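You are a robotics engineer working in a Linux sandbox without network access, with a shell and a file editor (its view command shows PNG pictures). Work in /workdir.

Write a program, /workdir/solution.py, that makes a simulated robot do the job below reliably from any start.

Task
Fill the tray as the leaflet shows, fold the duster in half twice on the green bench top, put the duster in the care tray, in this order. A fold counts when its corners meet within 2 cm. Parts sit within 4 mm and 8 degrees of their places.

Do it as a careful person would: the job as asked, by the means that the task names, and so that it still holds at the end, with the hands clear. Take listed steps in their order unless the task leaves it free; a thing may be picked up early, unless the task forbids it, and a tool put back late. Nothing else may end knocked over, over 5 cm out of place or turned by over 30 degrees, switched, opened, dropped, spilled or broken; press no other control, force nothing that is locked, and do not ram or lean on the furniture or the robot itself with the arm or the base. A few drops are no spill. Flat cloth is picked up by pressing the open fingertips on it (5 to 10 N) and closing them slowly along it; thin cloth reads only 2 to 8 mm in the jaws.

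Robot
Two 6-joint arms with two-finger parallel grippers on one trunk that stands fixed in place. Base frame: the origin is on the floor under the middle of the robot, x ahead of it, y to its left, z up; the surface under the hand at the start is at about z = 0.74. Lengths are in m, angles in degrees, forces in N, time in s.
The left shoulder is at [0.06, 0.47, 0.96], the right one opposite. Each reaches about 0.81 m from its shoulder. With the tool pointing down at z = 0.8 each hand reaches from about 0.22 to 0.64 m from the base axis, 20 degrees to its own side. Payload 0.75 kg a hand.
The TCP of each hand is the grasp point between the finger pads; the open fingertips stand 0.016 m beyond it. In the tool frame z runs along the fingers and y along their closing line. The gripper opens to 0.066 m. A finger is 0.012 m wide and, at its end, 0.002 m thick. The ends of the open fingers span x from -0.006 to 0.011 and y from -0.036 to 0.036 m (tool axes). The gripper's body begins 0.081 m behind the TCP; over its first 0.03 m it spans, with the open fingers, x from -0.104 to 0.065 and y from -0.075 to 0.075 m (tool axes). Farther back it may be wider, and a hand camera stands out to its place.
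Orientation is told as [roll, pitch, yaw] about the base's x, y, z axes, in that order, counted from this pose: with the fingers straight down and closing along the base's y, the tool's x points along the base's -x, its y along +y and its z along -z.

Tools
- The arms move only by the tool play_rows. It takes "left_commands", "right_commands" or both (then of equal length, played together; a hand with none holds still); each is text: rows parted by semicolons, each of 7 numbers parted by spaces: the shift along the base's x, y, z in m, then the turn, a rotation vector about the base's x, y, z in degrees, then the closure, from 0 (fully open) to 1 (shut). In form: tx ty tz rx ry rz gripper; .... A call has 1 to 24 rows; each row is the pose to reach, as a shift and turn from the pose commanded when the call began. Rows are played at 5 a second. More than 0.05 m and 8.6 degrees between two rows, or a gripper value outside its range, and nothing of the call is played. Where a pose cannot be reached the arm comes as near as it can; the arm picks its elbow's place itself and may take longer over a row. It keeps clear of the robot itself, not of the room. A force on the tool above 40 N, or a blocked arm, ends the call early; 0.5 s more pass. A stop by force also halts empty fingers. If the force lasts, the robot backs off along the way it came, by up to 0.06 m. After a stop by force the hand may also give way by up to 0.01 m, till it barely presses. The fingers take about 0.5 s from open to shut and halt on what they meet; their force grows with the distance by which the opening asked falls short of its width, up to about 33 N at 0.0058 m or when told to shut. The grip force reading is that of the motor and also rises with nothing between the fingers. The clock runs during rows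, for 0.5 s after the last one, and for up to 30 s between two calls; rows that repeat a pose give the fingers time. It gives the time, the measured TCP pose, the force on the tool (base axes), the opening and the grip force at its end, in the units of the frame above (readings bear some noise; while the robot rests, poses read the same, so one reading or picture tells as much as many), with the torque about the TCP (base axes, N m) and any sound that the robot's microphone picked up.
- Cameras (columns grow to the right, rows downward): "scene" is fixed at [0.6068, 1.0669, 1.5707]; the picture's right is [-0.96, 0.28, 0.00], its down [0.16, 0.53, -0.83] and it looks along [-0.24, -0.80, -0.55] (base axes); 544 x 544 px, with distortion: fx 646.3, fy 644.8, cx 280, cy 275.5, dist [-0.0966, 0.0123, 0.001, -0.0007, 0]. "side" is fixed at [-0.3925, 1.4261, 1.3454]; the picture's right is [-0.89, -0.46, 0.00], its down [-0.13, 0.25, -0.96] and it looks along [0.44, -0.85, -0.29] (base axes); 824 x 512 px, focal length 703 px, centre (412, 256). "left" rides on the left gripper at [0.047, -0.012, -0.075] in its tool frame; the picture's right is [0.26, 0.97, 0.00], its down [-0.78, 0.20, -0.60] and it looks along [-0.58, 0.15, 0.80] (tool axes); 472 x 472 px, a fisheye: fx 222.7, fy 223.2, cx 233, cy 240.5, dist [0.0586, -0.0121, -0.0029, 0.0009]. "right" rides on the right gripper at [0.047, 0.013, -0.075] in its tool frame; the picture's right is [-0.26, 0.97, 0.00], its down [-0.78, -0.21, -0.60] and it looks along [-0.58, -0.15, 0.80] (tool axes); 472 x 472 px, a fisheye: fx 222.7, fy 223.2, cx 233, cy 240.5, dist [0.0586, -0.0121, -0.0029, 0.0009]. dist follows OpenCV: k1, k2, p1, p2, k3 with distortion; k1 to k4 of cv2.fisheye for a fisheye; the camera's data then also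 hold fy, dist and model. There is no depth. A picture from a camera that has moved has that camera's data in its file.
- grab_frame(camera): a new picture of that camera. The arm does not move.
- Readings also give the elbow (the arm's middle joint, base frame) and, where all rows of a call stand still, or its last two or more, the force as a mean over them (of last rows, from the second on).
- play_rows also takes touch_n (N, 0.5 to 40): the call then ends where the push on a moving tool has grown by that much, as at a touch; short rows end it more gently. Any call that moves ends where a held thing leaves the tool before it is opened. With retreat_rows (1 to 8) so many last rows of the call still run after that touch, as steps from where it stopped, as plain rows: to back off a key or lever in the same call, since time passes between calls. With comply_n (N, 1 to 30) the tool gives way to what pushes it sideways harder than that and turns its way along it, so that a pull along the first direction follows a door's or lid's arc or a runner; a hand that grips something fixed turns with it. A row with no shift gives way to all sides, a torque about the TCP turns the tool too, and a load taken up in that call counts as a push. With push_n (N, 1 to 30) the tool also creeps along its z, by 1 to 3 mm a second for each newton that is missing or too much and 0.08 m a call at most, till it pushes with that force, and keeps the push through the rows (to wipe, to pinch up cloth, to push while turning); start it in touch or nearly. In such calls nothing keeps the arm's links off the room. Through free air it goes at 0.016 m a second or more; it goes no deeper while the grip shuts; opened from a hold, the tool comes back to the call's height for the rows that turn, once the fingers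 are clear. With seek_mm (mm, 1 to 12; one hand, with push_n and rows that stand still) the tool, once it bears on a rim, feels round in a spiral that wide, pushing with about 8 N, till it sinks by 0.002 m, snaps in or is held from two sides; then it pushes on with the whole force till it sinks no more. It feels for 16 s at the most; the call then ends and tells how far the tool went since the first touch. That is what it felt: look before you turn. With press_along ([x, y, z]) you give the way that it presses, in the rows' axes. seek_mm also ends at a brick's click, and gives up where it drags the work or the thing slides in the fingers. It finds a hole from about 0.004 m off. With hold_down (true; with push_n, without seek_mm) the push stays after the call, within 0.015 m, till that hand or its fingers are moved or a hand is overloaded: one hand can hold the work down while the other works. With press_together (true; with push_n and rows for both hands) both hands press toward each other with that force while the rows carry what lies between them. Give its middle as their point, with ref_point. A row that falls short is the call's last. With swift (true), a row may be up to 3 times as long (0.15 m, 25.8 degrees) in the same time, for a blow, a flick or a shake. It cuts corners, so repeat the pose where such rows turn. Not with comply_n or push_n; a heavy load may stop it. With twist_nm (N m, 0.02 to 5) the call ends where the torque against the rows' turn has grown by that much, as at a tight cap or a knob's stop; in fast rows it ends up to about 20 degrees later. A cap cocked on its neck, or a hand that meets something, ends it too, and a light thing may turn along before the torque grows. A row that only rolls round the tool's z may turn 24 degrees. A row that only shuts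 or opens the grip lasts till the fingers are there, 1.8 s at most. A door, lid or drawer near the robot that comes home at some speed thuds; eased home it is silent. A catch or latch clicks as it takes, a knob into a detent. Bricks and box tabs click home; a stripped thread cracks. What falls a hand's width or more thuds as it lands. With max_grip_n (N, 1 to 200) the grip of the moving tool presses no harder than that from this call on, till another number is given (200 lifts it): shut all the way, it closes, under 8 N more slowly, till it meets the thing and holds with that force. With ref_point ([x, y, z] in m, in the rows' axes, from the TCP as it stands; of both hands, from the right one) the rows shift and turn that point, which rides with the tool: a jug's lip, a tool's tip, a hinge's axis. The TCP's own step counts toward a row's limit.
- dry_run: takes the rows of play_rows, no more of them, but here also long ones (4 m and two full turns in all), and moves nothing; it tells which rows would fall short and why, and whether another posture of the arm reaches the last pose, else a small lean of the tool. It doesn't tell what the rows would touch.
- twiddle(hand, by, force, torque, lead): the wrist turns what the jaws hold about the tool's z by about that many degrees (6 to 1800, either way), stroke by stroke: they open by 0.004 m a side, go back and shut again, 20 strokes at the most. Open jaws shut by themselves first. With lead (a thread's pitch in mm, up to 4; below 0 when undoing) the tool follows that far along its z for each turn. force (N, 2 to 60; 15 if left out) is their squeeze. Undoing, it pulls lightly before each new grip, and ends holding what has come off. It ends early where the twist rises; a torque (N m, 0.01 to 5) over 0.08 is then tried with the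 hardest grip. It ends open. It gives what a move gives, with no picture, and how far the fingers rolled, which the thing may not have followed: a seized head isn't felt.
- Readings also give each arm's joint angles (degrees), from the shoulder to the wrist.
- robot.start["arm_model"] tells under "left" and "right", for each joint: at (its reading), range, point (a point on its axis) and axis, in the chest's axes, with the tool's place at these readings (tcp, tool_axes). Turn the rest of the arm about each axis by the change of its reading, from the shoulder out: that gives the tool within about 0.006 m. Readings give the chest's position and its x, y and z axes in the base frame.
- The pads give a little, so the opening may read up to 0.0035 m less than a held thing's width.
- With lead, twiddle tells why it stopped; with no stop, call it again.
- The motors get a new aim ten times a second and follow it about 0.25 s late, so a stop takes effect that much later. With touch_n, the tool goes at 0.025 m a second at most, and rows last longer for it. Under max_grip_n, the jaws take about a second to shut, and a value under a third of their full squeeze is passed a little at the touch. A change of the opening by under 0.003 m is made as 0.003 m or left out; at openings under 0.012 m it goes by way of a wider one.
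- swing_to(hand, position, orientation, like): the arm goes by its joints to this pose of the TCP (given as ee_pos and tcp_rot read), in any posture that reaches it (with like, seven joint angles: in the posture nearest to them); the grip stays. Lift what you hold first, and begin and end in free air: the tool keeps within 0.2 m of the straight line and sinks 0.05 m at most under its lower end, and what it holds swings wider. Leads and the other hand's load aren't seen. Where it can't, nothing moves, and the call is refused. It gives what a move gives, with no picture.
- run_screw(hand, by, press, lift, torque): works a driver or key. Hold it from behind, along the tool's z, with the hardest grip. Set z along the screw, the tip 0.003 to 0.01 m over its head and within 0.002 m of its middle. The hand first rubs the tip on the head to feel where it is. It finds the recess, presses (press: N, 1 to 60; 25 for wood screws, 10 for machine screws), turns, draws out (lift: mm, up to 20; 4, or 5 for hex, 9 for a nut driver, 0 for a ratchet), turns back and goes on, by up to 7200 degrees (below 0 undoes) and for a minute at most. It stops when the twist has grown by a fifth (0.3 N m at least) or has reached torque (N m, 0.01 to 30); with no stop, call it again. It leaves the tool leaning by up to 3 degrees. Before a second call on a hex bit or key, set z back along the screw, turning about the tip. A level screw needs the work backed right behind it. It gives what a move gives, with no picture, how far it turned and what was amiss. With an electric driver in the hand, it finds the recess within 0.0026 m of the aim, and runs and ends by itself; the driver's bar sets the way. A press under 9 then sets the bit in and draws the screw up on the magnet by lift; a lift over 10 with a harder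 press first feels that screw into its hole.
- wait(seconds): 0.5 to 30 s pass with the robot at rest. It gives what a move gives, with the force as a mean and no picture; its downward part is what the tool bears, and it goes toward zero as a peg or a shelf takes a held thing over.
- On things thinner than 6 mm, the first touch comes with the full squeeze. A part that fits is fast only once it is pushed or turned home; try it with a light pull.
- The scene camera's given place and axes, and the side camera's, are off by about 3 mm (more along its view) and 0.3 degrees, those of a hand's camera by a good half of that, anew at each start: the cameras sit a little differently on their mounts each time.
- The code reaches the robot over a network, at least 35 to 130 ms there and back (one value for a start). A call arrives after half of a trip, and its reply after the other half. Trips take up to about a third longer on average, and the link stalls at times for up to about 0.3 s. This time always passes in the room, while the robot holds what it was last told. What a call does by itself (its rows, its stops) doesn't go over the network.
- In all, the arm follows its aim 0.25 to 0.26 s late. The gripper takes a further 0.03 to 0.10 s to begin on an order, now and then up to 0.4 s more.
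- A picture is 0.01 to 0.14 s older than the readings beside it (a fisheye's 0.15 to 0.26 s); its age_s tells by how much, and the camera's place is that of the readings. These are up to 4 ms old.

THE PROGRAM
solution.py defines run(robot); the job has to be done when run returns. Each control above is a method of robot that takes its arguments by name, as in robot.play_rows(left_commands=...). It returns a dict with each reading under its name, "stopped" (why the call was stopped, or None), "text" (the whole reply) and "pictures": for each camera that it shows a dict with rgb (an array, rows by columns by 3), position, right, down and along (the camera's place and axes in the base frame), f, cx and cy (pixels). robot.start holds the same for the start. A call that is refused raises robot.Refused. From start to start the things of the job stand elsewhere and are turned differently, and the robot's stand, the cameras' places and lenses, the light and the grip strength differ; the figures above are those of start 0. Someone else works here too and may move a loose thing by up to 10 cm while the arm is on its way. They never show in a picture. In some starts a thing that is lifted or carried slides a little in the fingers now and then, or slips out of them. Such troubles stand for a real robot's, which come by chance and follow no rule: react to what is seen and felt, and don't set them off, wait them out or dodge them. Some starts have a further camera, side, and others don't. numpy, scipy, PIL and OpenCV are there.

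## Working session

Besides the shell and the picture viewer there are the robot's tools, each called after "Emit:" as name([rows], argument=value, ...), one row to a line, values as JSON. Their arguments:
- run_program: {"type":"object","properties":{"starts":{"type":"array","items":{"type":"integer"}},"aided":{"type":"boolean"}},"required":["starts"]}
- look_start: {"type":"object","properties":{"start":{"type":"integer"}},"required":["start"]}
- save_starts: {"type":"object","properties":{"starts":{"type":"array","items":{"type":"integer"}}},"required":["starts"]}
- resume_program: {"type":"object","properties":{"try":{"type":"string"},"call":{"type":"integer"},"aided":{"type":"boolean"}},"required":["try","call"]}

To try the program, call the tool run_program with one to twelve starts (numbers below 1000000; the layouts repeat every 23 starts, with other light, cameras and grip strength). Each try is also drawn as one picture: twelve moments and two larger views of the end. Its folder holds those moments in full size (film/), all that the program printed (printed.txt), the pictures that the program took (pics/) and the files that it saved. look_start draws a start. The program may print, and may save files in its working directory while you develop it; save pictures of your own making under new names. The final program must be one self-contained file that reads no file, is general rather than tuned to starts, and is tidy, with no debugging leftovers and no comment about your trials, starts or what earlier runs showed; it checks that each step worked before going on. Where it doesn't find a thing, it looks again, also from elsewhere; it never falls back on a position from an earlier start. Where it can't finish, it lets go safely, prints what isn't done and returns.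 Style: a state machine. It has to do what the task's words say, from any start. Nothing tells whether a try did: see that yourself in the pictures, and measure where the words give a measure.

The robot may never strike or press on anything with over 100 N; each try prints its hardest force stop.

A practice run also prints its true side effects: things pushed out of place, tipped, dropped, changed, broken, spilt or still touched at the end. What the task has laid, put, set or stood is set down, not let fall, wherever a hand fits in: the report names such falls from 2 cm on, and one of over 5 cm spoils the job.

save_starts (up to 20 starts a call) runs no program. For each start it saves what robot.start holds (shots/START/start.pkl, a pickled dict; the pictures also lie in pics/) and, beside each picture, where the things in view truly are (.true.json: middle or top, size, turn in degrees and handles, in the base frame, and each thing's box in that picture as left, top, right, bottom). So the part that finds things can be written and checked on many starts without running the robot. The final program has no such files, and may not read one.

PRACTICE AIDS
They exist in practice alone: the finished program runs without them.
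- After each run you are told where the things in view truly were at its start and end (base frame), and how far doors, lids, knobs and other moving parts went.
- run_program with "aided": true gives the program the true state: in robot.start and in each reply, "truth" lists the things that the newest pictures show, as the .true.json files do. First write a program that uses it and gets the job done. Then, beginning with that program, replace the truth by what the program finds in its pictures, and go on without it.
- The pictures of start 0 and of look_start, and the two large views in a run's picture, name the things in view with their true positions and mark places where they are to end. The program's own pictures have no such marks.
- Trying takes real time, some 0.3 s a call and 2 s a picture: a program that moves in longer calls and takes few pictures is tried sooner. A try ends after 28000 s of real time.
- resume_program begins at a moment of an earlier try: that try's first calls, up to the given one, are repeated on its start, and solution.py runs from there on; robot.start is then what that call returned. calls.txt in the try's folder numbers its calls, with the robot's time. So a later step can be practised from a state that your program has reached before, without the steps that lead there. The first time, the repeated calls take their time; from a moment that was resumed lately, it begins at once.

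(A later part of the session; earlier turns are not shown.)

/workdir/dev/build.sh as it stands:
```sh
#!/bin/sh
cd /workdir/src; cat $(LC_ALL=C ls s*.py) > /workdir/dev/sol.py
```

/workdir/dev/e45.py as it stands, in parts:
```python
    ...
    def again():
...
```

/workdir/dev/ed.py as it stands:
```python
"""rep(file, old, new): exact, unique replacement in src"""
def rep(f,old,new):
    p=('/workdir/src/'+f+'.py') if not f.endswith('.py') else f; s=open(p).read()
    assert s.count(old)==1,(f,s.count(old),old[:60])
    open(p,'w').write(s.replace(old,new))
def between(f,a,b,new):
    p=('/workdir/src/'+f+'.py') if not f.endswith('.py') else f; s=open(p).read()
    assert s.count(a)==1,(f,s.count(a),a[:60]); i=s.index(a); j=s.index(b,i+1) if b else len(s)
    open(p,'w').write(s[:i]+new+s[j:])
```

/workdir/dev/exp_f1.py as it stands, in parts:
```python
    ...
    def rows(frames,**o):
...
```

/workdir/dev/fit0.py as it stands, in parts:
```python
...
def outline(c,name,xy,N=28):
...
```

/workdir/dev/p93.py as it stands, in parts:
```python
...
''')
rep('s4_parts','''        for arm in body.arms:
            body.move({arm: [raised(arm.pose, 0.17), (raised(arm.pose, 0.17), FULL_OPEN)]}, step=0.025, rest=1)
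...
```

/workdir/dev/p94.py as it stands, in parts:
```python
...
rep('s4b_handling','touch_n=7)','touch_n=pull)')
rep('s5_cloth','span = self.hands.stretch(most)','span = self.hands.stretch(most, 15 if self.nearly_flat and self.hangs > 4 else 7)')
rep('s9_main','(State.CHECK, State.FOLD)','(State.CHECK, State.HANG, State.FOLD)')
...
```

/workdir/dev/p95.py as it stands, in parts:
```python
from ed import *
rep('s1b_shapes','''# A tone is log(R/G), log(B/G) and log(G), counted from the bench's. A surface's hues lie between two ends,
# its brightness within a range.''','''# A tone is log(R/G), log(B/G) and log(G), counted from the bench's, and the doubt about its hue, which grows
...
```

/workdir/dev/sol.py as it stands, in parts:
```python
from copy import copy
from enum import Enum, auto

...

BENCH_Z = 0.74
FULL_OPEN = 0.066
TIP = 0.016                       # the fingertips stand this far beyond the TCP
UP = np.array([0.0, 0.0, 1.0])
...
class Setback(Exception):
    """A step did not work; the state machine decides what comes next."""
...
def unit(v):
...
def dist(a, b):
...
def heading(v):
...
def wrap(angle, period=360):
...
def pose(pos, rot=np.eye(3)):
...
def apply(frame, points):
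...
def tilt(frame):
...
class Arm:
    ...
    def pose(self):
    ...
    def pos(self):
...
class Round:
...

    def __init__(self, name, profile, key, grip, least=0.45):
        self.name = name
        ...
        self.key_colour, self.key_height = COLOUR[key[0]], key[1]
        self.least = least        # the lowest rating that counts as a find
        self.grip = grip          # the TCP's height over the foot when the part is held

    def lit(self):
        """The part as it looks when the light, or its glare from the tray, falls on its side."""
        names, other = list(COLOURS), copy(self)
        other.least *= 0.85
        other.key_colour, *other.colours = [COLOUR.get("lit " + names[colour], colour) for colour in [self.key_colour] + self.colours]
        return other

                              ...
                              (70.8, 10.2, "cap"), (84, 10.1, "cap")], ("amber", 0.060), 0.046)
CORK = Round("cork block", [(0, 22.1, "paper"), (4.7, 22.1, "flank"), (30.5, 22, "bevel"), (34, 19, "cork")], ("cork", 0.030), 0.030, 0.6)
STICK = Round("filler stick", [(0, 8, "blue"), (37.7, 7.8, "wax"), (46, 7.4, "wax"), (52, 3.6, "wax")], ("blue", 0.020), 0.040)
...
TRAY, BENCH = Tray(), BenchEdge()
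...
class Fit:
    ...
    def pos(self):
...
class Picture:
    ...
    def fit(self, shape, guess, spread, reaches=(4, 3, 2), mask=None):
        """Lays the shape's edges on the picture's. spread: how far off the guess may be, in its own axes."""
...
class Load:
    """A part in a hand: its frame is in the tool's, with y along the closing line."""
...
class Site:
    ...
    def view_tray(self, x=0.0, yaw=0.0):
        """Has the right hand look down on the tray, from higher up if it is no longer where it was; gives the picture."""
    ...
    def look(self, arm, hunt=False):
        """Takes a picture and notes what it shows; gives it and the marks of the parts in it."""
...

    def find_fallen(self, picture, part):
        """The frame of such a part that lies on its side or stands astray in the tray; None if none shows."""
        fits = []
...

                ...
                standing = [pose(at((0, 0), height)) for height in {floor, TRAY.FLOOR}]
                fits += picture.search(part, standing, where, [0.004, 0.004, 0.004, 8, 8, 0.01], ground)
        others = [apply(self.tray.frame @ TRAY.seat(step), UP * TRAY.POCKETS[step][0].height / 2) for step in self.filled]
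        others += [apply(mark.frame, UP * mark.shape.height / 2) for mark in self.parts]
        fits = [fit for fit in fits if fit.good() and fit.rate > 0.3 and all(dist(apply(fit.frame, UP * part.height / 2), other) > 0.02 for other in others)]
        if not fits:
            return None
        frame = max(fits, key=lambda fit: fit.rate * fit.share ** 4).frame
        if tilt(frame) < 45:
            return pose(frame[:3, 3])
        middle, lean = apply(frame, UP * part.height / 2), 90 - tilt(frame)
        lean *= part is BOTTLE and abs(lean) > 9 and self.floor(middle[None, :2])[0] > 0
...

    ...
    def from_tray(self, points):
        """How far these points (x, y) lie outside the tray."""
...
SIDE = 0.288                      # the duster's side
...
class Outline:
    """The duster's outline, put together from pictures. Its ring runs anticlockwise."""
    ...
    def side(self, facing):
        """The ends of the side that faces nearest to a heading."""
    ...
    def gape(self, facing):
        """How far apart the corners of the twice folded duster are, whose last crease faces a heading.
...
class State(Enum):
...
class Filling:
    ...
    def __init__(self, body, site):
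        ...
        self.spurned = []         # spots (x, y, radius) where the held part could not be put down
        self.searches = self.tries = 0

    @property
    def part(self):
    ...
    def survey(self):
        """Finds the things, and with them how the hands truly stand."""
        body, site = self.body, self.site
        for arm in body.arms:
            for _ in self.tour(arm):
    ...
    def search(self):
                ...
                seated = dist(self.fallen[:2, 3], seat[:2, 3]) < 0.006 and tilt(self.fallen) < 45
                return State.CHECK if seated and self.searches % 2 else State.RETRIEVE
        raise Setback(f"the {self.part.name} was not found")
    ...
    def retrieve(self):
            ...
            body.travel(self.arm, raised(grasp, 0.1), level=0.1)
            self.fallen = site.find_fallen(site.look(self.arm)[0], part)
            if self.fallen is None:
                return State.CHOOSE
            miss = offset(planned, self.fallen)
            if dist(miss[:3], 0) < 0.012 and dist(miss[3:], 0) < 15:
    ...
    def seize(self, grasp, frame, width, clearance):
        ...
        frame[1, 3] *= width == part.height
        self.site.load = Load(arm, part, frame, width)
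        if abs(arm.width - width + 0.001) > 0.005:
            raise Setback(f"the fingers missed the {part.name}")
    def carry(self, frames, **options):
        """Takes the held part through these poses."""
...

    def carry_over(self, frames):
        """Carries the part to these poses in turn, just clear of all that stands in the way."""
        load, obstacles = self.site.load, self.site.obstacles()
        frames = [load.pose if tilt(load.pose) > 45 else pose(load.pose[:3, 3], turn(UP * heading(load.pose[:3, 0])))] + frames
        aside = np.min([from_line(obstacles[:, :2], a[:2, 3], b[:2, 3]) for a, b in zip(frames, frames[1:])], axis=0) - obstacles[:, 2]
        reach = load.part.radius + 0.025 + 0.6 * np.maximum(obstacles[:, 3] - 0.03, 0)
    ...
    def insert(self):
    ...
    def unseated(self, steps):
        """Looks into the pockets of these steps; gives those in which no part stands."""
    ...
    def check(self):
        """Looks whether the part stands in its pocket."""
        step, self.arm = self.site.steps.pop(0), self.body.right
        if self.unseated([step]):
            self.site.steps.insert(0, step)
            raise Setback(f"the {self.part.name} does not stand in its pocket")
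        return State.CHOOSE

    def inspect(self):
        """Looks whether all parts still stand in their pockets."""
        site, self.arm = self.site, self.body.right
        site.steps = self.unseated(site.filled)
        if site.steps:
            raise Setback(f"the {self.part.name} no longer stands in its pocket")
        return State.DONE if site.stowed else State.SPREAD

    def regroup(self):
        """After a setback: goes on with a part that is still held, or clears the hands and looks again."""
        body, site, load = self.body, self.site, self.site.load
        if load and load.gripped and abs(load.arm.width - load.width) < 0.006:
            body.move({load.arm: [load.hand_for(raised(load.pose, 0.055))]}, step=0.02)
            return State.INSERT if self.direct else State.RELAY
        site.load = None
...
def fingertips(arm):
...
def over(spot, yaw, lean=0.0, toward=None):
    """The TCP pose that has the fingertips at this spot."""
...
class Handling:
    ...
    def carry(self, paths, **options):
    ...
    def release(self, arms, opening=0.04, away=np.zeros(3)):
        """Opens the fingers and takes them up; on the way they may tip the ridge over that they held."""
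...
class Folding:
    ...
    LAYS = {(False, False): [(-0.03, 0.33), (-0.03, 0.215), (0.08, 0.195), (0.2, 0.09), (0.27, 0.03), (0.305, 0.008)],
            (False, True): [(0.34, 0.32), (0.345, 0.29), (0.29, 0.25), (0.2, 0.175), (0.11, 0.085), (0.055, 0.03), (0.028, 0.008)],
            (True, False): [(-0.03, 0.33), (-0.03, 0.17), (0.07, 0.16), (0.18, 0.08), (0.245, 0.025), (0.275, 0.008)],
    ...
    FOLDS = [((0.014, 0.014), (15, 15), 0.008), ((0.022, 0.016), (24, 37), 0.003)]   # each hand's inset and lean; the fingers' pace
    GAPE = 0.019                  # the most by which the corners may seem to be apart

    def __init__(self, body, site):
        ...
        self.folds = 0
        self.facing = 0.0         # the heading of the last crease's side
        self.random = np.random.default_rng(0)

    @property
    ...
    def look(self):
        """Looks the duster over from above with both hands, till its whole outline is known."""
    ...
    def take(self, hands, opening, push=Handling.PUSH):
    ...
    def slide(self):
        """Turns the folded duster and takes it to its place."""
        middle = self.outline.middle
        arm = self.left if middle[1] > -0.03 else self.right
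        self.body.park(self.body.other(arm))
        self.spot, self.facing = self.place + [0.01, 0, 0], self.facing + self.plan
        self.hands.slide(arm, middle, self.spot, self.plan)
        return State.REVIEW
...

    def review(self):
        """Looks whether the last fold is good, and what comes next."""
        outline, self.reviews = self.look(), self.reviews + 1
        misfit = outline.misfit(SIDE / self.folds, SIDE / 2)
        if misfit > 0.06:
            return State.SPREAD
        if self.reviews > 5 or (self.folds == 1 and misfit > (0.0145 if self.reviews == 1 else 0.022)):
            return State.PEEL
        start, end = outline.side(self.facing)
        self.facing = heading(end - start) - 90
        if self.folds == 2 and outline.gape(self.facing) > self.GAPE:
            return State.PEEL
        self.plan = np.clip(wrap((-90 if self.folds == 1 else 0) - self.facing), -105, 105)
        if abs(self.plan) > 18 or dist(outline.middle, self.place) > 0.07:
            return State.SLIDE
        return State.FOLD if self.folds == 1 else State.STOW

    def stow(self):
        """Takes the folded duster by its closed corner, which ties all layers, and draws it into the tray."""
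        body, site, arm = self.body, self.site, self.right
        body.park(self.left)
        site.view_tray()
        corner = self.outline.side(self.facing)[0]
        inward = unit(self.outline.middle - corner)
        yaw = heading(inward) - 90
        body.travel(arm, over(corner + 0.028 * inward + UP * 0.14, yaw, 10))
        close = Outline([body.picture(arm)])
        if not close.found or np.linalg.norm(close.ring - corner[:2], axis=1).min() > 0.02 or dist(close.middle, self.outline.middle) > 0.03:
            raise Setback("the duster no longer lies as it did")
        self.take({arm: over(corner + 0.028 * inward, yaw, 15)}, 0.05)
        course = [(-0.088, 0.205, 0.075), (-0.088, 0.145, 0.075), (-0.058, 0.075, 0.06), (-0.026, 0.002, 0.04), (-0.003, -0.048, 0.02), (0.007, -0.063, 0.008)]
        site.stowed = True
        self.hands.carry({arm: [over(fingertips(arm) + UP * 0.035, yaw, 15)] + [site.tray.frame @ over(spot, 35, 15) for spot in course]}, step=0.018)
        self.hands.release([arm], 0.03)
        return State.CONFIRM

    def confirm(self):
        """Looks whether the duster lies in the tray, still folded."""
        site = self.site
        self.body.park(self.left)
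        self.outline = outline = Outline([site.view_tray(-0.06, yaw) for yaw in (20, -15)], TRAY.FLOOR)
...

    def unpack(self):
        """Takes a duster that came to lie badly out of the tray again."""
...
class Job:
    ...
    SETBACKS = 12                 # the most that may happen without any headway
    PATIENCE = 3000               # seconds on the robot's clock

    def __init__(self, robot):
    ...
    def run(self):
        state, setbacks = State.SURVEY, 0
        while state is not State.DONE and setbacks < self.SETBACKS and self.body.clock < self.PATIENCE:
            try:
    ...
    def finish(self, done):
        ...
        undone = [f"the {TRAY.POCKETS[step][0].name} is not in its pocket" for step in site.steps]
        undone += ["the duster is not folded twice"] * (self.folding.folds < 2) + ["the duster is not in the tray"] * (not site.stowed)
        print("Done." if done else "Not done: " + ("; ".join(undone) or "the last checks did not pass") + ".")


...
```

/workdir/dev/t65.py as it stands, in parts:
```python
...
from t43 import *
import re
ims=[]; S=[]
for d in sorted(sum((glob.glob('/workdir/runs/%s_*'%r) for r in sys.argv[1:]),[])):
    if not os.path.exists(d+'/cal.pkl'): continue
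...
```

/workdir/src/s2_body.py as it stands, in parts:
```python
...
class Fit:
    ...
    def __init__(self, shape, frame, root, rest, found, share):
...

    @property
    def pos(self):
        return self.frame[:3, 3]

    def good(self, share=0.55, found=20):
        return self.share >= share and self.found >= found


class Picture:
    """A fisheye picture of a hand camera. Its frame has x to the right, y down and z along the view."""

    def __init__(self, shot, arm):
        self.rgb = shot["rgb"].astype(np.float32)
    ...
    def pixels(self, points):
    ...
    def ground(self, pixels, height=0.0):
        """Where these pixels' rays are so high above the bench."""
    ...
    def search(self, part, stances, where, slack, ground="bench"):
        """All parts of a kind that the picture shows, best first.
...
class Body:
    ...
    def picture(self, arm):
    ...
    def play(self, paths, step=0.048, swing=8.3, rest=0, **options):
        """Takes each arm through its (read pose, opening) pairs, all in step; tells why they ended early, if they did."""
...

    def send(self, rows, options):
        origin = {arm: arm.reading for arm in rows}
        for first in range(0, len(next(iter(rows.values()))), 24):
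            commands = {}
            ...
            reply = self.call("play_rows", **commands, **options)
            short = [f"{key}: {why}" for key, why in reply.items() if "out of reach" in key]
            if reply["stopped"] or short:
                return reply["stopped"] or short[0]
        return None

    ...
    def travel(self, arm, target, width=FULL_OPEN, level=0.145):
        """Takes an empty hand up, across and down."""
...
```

```bash
cd /workdir/dev; cat > p96.py <<'E'
from ed import *
rep('s1_core','from copy import copy\n','import re\nfrom copy import copy\n')
rep('s1_core','BENCH_Z = 0.74\n','PATIENCE = 4000                   # seconds on the robot\'s clock\nBENCH_Z = 0.74\n')
rep('s1b_shapes','def __init__(self, name, profile, key, grip, least=0.45):','def __init__(self, name, profile, key, grip, least=(0.45, 0.38)):')
rep('s1b_shapes','''        self.least = least        # the lowest rating that counts as a find
''','''        self.least, self.least_lit = least    # the lowest ratings that count as a find
''')
rep('s1b_shapes','other.least *= 0.85','other.least = self.least_lit')
rep('s1b_shapes','("cork", 0.030), 0.030, 0.6)','("cork", 0.030), 0.030, (0.4, 0.5))')
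rep('s2_body','''    def send(self, rows, options):
''','''    def send(self, rows, options):
        """Plays the rows in as many calls as it takes. A row that the arm just fails to reach is passed over."""
''')
rep('s2_body','''            short = [f"{key}: {why}" for key, why in reply.items() if "out of reach" in key]
            if reply["stopped"] or short:
                return reply["stopped"] or short[0]
''','''            short = "; ".join(f"{key}: {why}" for key, why in reply.items() if "out of reach" in key)
            misses = np.array(re.findall(r"row (\\d+):.*?short by ([\\d.]+) m and ([\\d.]+) degrees", short), float)
            if len(misses) and not reply["stopped"] and (misses[:, 1:] < [0.015, 2]).all():
                return self.play({arm: steps[first + int(misses[:, 0].max()):] for arm, steps in rows.items()}, **options)
            if reply["stopped"] or short:
                return reply["stopped"] or short
''')
rep('s3_site','''    def find_fallen(self, picture, part):
        """The frame of such a part that lies on its side or stands astray in the tray; None if none shows."""''','''    def find_fallen(self, picture, part, guess=None):
        """The frame of such a part that lies on its side or stands astray in the tray; None if none shows.

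        Where its colours don't give it away, its edges may do so at a guessed frame."""''')
rep('s3_site','''                fits += picture.search(part, standing, where, [0.004, 0.004, 0.004, 8, 8, 0.01], ground)
''','''                fits += [fit for shape in (part, part.lit()) for fit in picture.search(shape, standing, where, [0.004] * 3 + [8, 8, 0.01], ground)]
''')
rep('s3_site','''        if not fits:
            return None
        frame = max(fits, key=lambda fit: fit.rate * fit.share ** 4).frame
        if tilt(frame) < 45:
            return pose(frame[:3, 3])
''','''        if not fits and guess is not None:
            fits = [fit for fit in [picture.fit(part.lit(), guess, [0.005] * 3 + [8, 8, 0.01], (9, 6, 4, 3, 2))] if fit.good(0.75, 30)]
        if not fits:
            return None
        frame = max(fits, key=lambda fit: fit.rate * fit.share ** 4).frame
        if tilt(frame) < 45:
            floor = self.floor(frame[None, :2, 3])[0]
            height = min(floor, min(floor, TRAY.FLOOR), key=lambda level: abs(BENCH_Z + level - frame[2, 3]))
            return pose(picture.ground(picture.pixels(apply(frame, UP * part.height / 2)), height + part.height / 2) - UP * part.height / 2)
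''')
rep('s4_parts','''        self.searches = self.tries = 0
''','''        self.searches = self.tries = 0
        self.refuted = False      # whether a close look has shown that the next part does not stand in its pocket
''')
rep('s4_parts','if seated and self.searches % 2 else','if seated and not self.refuted else')
rep('s4_parts','''            self.fallen = site.find_fallen(site.look(self.arm)[0], part)
            if self.fallen is None:
                return State.CHOOSE
''','''            self.fallen = site.find_fallen(site.look(self.arm)[0], part, planned)
            if self.fallen is None:
                raise Setback(f"the {part.name} is not where it seemed to be")
''')
rep('s4_parts','''        self.site.load = Load(arm, part, frame, width)
''','''        self.site.load, self.refuted = Load(arm, part, frame, width), False
''')
rep('s4_parts','''    def carry_over(self, frames):
        """Carries the part to these poses in turn, just clear of all that stands in the way."""
        load, obstacles = self.site.load, self.site.obstacles()
''','''    def carry_over(self, frames):
        """Carries the part to these poses in turn, just clear of all that stands in the way."""
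        load = self.site.load
        obstacles = self.site.obstacles(seated=self.site.from_tray(load.pose[None, :2, 3])[0] < 0.03)
''')
rep('s4_parts','''        if self.unseated([step]):
            self.site.steps.insert(0, step)
''','''        self.site.steps.insert(0, step)
''') if 0 else None
rep('s4_parts','''        step, self.arm = self.site.steps.pop(0), self.body.right
        if self.unseated([step]):
            self.site.steps.insert(0, step)
            raise Setback(f"the {self.part.name} does not stand in its pocket")
        return State.CHOOSE
''','''        site, self.arm = self.site, self.body.right
        step = site.steps.pop(0)
        try:
            self.refuted = bool(self.unseated([step]))
        except Setback:
            site.steps.insert(0, step)
            raise
        if self.refuted:
            site.steps.insert(0, step)
            raise Setback(f"the {self.part.name} does not stand in its pocket")
        return State.CHOOSE
''') if 0 else None
rep('s4_parts','''        if self.unseated([step]):
            self.site.steps.insert(0, step)
''','''        self.refuted = bool(self.unseated([step]))
        if self.refuted:
            self.site.steps.insert(0, step)
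''')
rep('s5_cloth','(0.345, 0.29), (0.29, 0.25), (0.2, 0.175), (0.11, 0.085), (0.055, 0.03), (0.028, 0.008)]','(0.345, 0.29), (0.3, 0.25), (0.22, 0.175), (0.14, 0.085), (0.09, 0.03), (0.065, 0.008)]')
rep('s5_cloth','''    GAPE = 0.019                  # the most by which the corners may seem to be apart
''','''    STOWING = [(-0.2, 0.07), (-0.13, 0.07), (-0.06, 0.06), (0.01, 0.04), (0.056, 0.02), (0.073, 0.008)]   # way past the berth, and height
''')
rep('s5_cloth','''        self.facing = 0.0         # the heading of the last crease's side
''','''        self.facing = 0.0         # the heading of the last crease's side
        self.gape = 0.0           # how far apart the corners seem to be after the second fold
''')
rep('s5_cloth','''    @property
    def nearly_flat(self):''','''    @property
    def berth(self):
        """The middle of the duster's place in the tray."""
        return apply(self.site.tray.frame, [(TRAY.INSERT_FROM + TRAY.WALL - TRAY.HALF[0]) / 2, 0, 0])

    @property
    def tolerance(self):
        """The most by which the corners may seem to be apart. Flaws hide inside the stack, so it is strict while there is time to fold again."""
        return np.interp(PATIENCE - self.body.clock, [500, 600, 1500, 2500], [0.04, 0.02, 0.019, 0.015])

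    @property
    def nearly_flat(self):''')
rep('s5_cloth','''        middle = self.outline.middle
        arm = self.left if middle[1] > -0.03 else self.right
        self.body.park(self.body.other(arm))
        self.spot, self.facing = self.place + [0.01, 0, 0], self.facing + self.plan
''','''        middle = self.outline.middle
        arm = self.left if middle[1] > (-0.03 if self.folds == 1 else 0.06) else self.right
        self.body.park(self.body.other(arm))
        self.spot, self.facing = self.place + [0.01 if self.folds == 1 else -0.04, 0, 0], self.facing + self.plan
''')
between('s5_cloth','    def review(','    def unpack(','''    def review(self):
        """Looks whether the last fold is good, and what comes next."""
        outline, self.reviews = self.look(), self.reviews + 1
        misfit = outline.misfit(SIDE / self.folds, SIDE / 2)
        if misfit > 0.06:
            return State.SPREAD
        if self.reviews > 5 or (self.folds == 1 and misfit > (0.0165 if self.reviews == 1 else 0.022)):
            return State.PEEL
        start, end = outline.side(self.facing)
        self.facing = heading(end - start) - 90
        if self.folds == 2:
            self.gape = outline.gape(self.facing)
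            if self.gape > self.tolerance + 0.003 * (self.reviews > 1):
                return State.PEEL
        wanted, leeway = (-90, 18) if self.folds == 1 else (heading(self.berth - outline.middle) + 45, 12)
        self.plan = np.clip(wrap(wanted - self.facing), -105, 105)
        if abs(self.plan) > leeway or dist(outline.middle, self.place) > 0.08:
            return State.SLIDE
        return State.FOLD if self.folds == 1 else State.STOW

    def stow(self):
        """Takes the folded duster by its closed corner, which ties all layers, and draws it into the tray.

        It goes along its diagonal: drawn askew, the layers would slide on each other."""
        body, site, arm = self.body, self.site, self.right
        body.park(self.left)
        site.view_tray()
        corner = self.outline.side(self.facing)[0]
        inward = unit(self.outline.middle - corner)
        yaw = heading(inward) - 90
        body.travel(arm, over(corner + 0.028 * inward + UP * 0.14, yaw, 10))
        close = Outline([body.picture(arm)])
        if not close.found or np.linalg.norm(close.ring - corner[:2], axis=1).min() > 0.02 or dist(close.middle, self.outline.middle) > 0.03:
            raise Setback("the duster no longer lies as it did")
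        self.take({arm: over(corner + 0.028 * inward, yaw, 15)}, 0.05)
        way = unit(self.berth - self.outline.middle)
        course = [over(self.berth + way * past + UP * height, heading(way) + 90, 15) for past, height in self.STOWING]
        site.stowed, self.facing = True, heading(way) + 45
        self.hands.carry({arm: [over(fingertips(arm) + UP * 0.02 + way * 0.02, yaw, 15)] + course}, step=0.018)
        self.hands.release([arm], 0.024)
        return State.CONFIRM

    def confirm(self):
        """Looks whether the duster lies in the tray, still folded."""
        site = self.site
        self.body.park(self.left)
        self.outline = outline = Outline([site.view_tray(-0.06, yaw) for yaw in (20, -15)], TRAY.FLOOR)
        if not outline.found or site.from_tray(outline.ring).min() > 0:
            site.stowed = False
            return State.REVIEW if self.folds else State.SPREAD
        x, y = ((outline.ring - site.tray.pos[:2]) @ site.tray.frame[:2, :2]).T
        inside = x.max() < TRAY.INSERT_FROM + 0.03 and x.min() > -TRAY.HALF[0] - 0.005 and np.abs(y).max() < TRAY.HALF[1] + 0.005
        folded = self.folds == 2 and outline.misfit(SIDE / 2, SIDE / 2) < 0.035 and outline.gape(self.facing) < self.tolerance + 0.008
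        return State.INSPECT if inside and folded else State.UNPACK

''')
rep('s9_main','''    PATIENCE = 3000               # seconds on the robot's clock
''','')
rep('s9_main','self.body.clock < self.PATIENCE','self.body.clock < PATIENCE')
rep('s9_main','''        undone += ["the duster is not folded twice"] * (self.folding.folds < 2) + ["the duster is not in the tray"] * (not site.stowed)
        print("Done." if done else "Not done: " + ("; ".join(undone) or "the last checks did not pass") + ".")
''','''        undone += ["the duster is not folded twice"] * (folding.folds < 2) + ["the duster is not in the tray"] * (not site.stowed)
        undone += ["the duster's corners do not meet"] * int(folding.folds == 2 and folding.gape > 0.02)
        print("Done." if done and not undone else "Not done: " + ("; ".join(undone) or "the last checks did not pass") + ".")
''')
rep('s9_main','''        body, site = self.body, self.site
        steps = [] if done else [self.filling.leave] if site.steps else [self.folding.recover]''','''        body, site, folding = self.body, self.site, self.folding
        steps = [] if done else [self.filling.leave] if site.steps else [folding.recover]''')
E
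python p96.py; sh build.sh; python t70.py | grep -v "^  "; python - <<'E'
import re,numpy as np
short="left hand out of reach, approached as far as the arm can: row 5 (row 5: the arm would meet the robot's body; short by 0.003 m and 0.0 degrees)"
print(np.array(re.findall(r"row (\d+):.*?short by ([\d.]+) m and ([\d.]+) degrees", short), float))
E
grep -h "out of reach" ../runs/0[6-9]*/log.txt | sed 's/^[0-9]* [0-9]* //;s/[0-9][0-9.]*/N/g' | sort | uniq -c | sort -rn | head
```

```text
208 [ 406. -450.  975.] seen [ 457. -459.  770.] 1.1s [('filler stick', array([418., 415., 740.]))]
209 [ 406. -450.  975.] seen [ 457. -459.  770.] 1.1s [('filler stick', array([418., 415., 740.]))]
211 [ 400. -343.  987.] seen [ 457. -459.  770.] 0.6s [('filler stick', array([418., 415., 740.]))]
213 [ 288. -392.  986.] seen [ 458. -460.  770.] 0.8s [('filler stick', array([418., 415., 740.]))]
217 [ 434. -519.  899.] seen [ 457. -459.  770.] 0.4s [('filler stick', array([418., 415., 740.]))]
218 [ 434. -519.  899.] seen [ 457. -459.  770.] 0.4s [('filler stick', array([418., 415., 740.]))]
220 [ 392. -394.  979.] seen [ 458. -459.  770.] 1.2s [('filler stick', array([418., 415., 740.]))]
224 [ 433. -521.  900.] seen [ 457. -459.  770.] 0.6s [('filler stick', array([418., 415., 740.]))]
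225 [ 433. -521.  900.] seen [ 457. -459.  770.] 0.6s [('filler stick', array([418., 415., 740.]))]
227 [ 397. -344.  981.] seen [ 458. -459.  770.] 0.6s [('filler stick', array([418., 415., 740.]))]
229 [ 292. -390.  985.] seen [ 458. -460.  770.] 0.9s [('filler stick', array([418., 415., 740.]))]
[[5.e+00 3.e-03 0.e+00]]
     11 SETBACK left hand out of reach, approached as far as the arm can: row N (row N: the arm can't take that pose from this posture; short by N m and N degre
      9 SETBACK left hand out of reach, approached as far as the arm can: row N (row N: the arm would meet the robot's body; short by N m and N degrees)
      8 SETBACK right hand out of reach, approached as far as the arm can: row N (row N: joint N at its end (N is at the shoulder); short by N m and N degrees)
      6 SETBACK right hand out of reach, approached as far as the arm can: row N (row N: the arm would meet the robot's body; short by N m and N degrees)
      5 SETBACK right hand out of reach, approached as far as the arm can: row N (row N: the arm can't take that pose from this posture; short by N m and N degr
      3 SETBACK left hand out of reach, approached as far as the arm can: row N (row N: joint N at its end (N is at the shoulder); short by N m and N degrees)
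      2 setback left hand out of reach, approached as far as the arm can: row N (row N: joint N at its end (N is at the shoulder); short by N m and N degrees) [array([  N,   N,   N, -N,  -N,  N]), array([N, N, N,  N, N,  N])]
      2 SETBACK right hand out of reach, approached as far as the arm can: row N (row N: the arm would meet the other arm; short by N m and N degrees)
      2 SETBACK right hand out of reach, approached as far as the arm can: row N (row N: the arm is stretched; short by N m and N degrees)
      2 SETBACK right hand out of reach, approached as far as the arm can: row N (row N: the arm can't take that pose from this posture; short by N m and N de
```

```bash
cd /workdir; cat dev/e45.py; cat dev/cy.py; cat dev/use.sh; cat dev/build.sh; wc -l src/*.py
```

```text
"""the whole job with a log; on even starts the duster is unpacked and done again"""
from cy import *
N=int(os.path.basename(os.getcwd()).split('start')[1])
def run(robot):
    job=prepare(robot); spies(job)
    spy(Site,'find_fallen',lambda s,r,p,part:r is not None and '%s heading %.0f tilt %.0f'%(apply(r,UP*part.height/2)*1e3,heading(r[:3,2]),tilt(r)))
    spy(Filling,'free_spot',lambda s,r:'%s tilt %.0f'%(r[:3,3]*1e3,tilt(r)))
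    spy(Folding,'find_front',lambda s,r:save(job))
    Job.PATIENCE=float(open('/workdir/dev/patience').read())
    inspect=job.handlers[State.INSPECT]
    def again():
        state=inspect()
        if state is State.DONE:
            log('FINISHED',gaps(corners()))
            if N%2==0 and job.body.clock<Job.PATIENCE-600: return State.UNPACK
        return state
    job.handlers[State.INSPECT]=again
    job.run(); log('END',job.site.filled,time.process_time())
"""the real program with a log of the cloth steps"""
from cx import *
import pickle,os
def gaps(c): 
    if c is None: return '-'
    return ' '.join('%d%d:%.0f'%(i,j,dist(c[i],c[j])*1e3) for i in range(4) for j in range(i) if dist(c[i],c[j])<0.1)
def spies(job):
    f=job.folding; L,R=job.body.arms
    def say(s,o,*a):
        dus('look')
        return 'area %.2f stray %.0f fit %.0f sides %s diag %s front %.0f quad %s GAPS %s'%(o.area/SIDE**2,o.stray*1000,1000*o.misfit(SIDE/max(s.folds,1),SIDE/(2 if s.folds else 1)),(o.sides*1e3).round(),(o.diagonals*1e3).round(),s.front*1e3,(o.corners[:,:2]*1000).round().ravel(),gaps(corners()))
    spy(Folding,'look',say)
    def pin(s,r,hands,*a,**k):
        dus('pinched',job,'scene')
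        return ' '.join('%s %.1f %s'%(x.side,x.width*1000,(fingertips(x)*1e3).round()) for x in hands)+' GAPS '+gaps(corners())
    spy(Handling,'pinch',pin)
    def st(s,r,most,*a):
        dus('hanging',job,'scene'); return 'span %.0f of %.0f pull %.1f widths %.1f %.1f GAPS %s'%(r*1e3,most*1e3,(R.force-L.force)[1],L.width*1e3,R.width*1e3,gaps(corners()))
    spy(Handling,'stretch',st)
    spy(Folding,'choose_pair',lambda s,r,t:r and 'most %.0f %s'%(s.plan[1]*1e3,'back' if s.plan[2] else 'forth'))
    spy(Handling,'stroke',lambda s,r,arms,opening,*a,**k:opening==0 and ' '.join('%.1f'%(x.width*1e3) for x in arms))
    spy(Handling,'draw_apart',lambda s,r,h,l:'%.0f'%(l*1e3))
    spy(Outline,'gape',lambda s,r,fa:'%.1f'%(r*1e3))
    def conf(s,r): dus('end',job,'scene'); return '%s GAPS '%r.name+gaps(corners())
    spy(Folding,'confirm',conf)
    p0=Handling.press
    def press(s,hands,*a):
        log('   press',*['%s%.0f/%.0f'%((apply(h,FINGERTIPS[:3,3])[:2]*1e3).round(),heading(h[:3,1])-90,180-tilt(h)) for h in hands.values()]); return p0(s,hands,*a)
    Handling.press=press
    r0=Handling.release
    def release(s,arms,*a):
        if len(arms)==2: dus('placed',job,'scene'); log('   tips',*[(fingertips(x)*1e3).round() for x in arms],'GAPS',gaps(corners()))
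        return r0(s,arms,*a)
    Handling.release=release
END=[9999]
def go(job,state,n=40,until=()):
    for _ in range(n):
        try: state=job.handlers[state]()
        except Setback as e: state=State.REGROUP if hasattr(job.filling,state.name.lower()) else State.RECOVER
        if state is State.DONE or state in until or (ev.REC.clock>END[0] and state in(State.SPREAD,State.PEEL)): break
    log('END',state); return state
def save(job):
    pickle.dump({a.side:(a.errors,a.camera_shift) for a in job.body.arms},open('cal.pkl','wb')); pickle.dump(job.site.tray.frame,open('tray.pkl','wb')); pickle.dump(job.folding.edges,open('edge.pkl','wb'))
def run(robot):
    job=prepare(robot); spies(job); state=go(job,State.SURVEY,50,[State.SPREAD]); save(job); log('FILLED',job.site.filled)
    if state is State.SPREAD:
        state=go(job,state,30,[State.STOW,State.PEEL])
        if state in (State.STOW,State.PEEL): go(job,State.PEEL,30,[State.PEEL])
#!/bin/sh
printf "import sys\nsys.path.insert(0,'/workdir/dev')\nfrom $1 import run\n" > /workdir/solution.py
#!/bin/sh
cd /workdir/src; cat $(LC_ALL=C ls s*.py) > /workdir/dev/sol.py
   221 src/s1_core.py
   216 src/s1b_shapes.py
   474 src/s2_body.py
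   201 src/s3_site.py
   131 src/s3b_outline.py
   425 src/s4_parts.py
   147 src/s4b_handling.py
   377 src/s5_cloth.py
    45 src/s9_main.py
  2237 total
```

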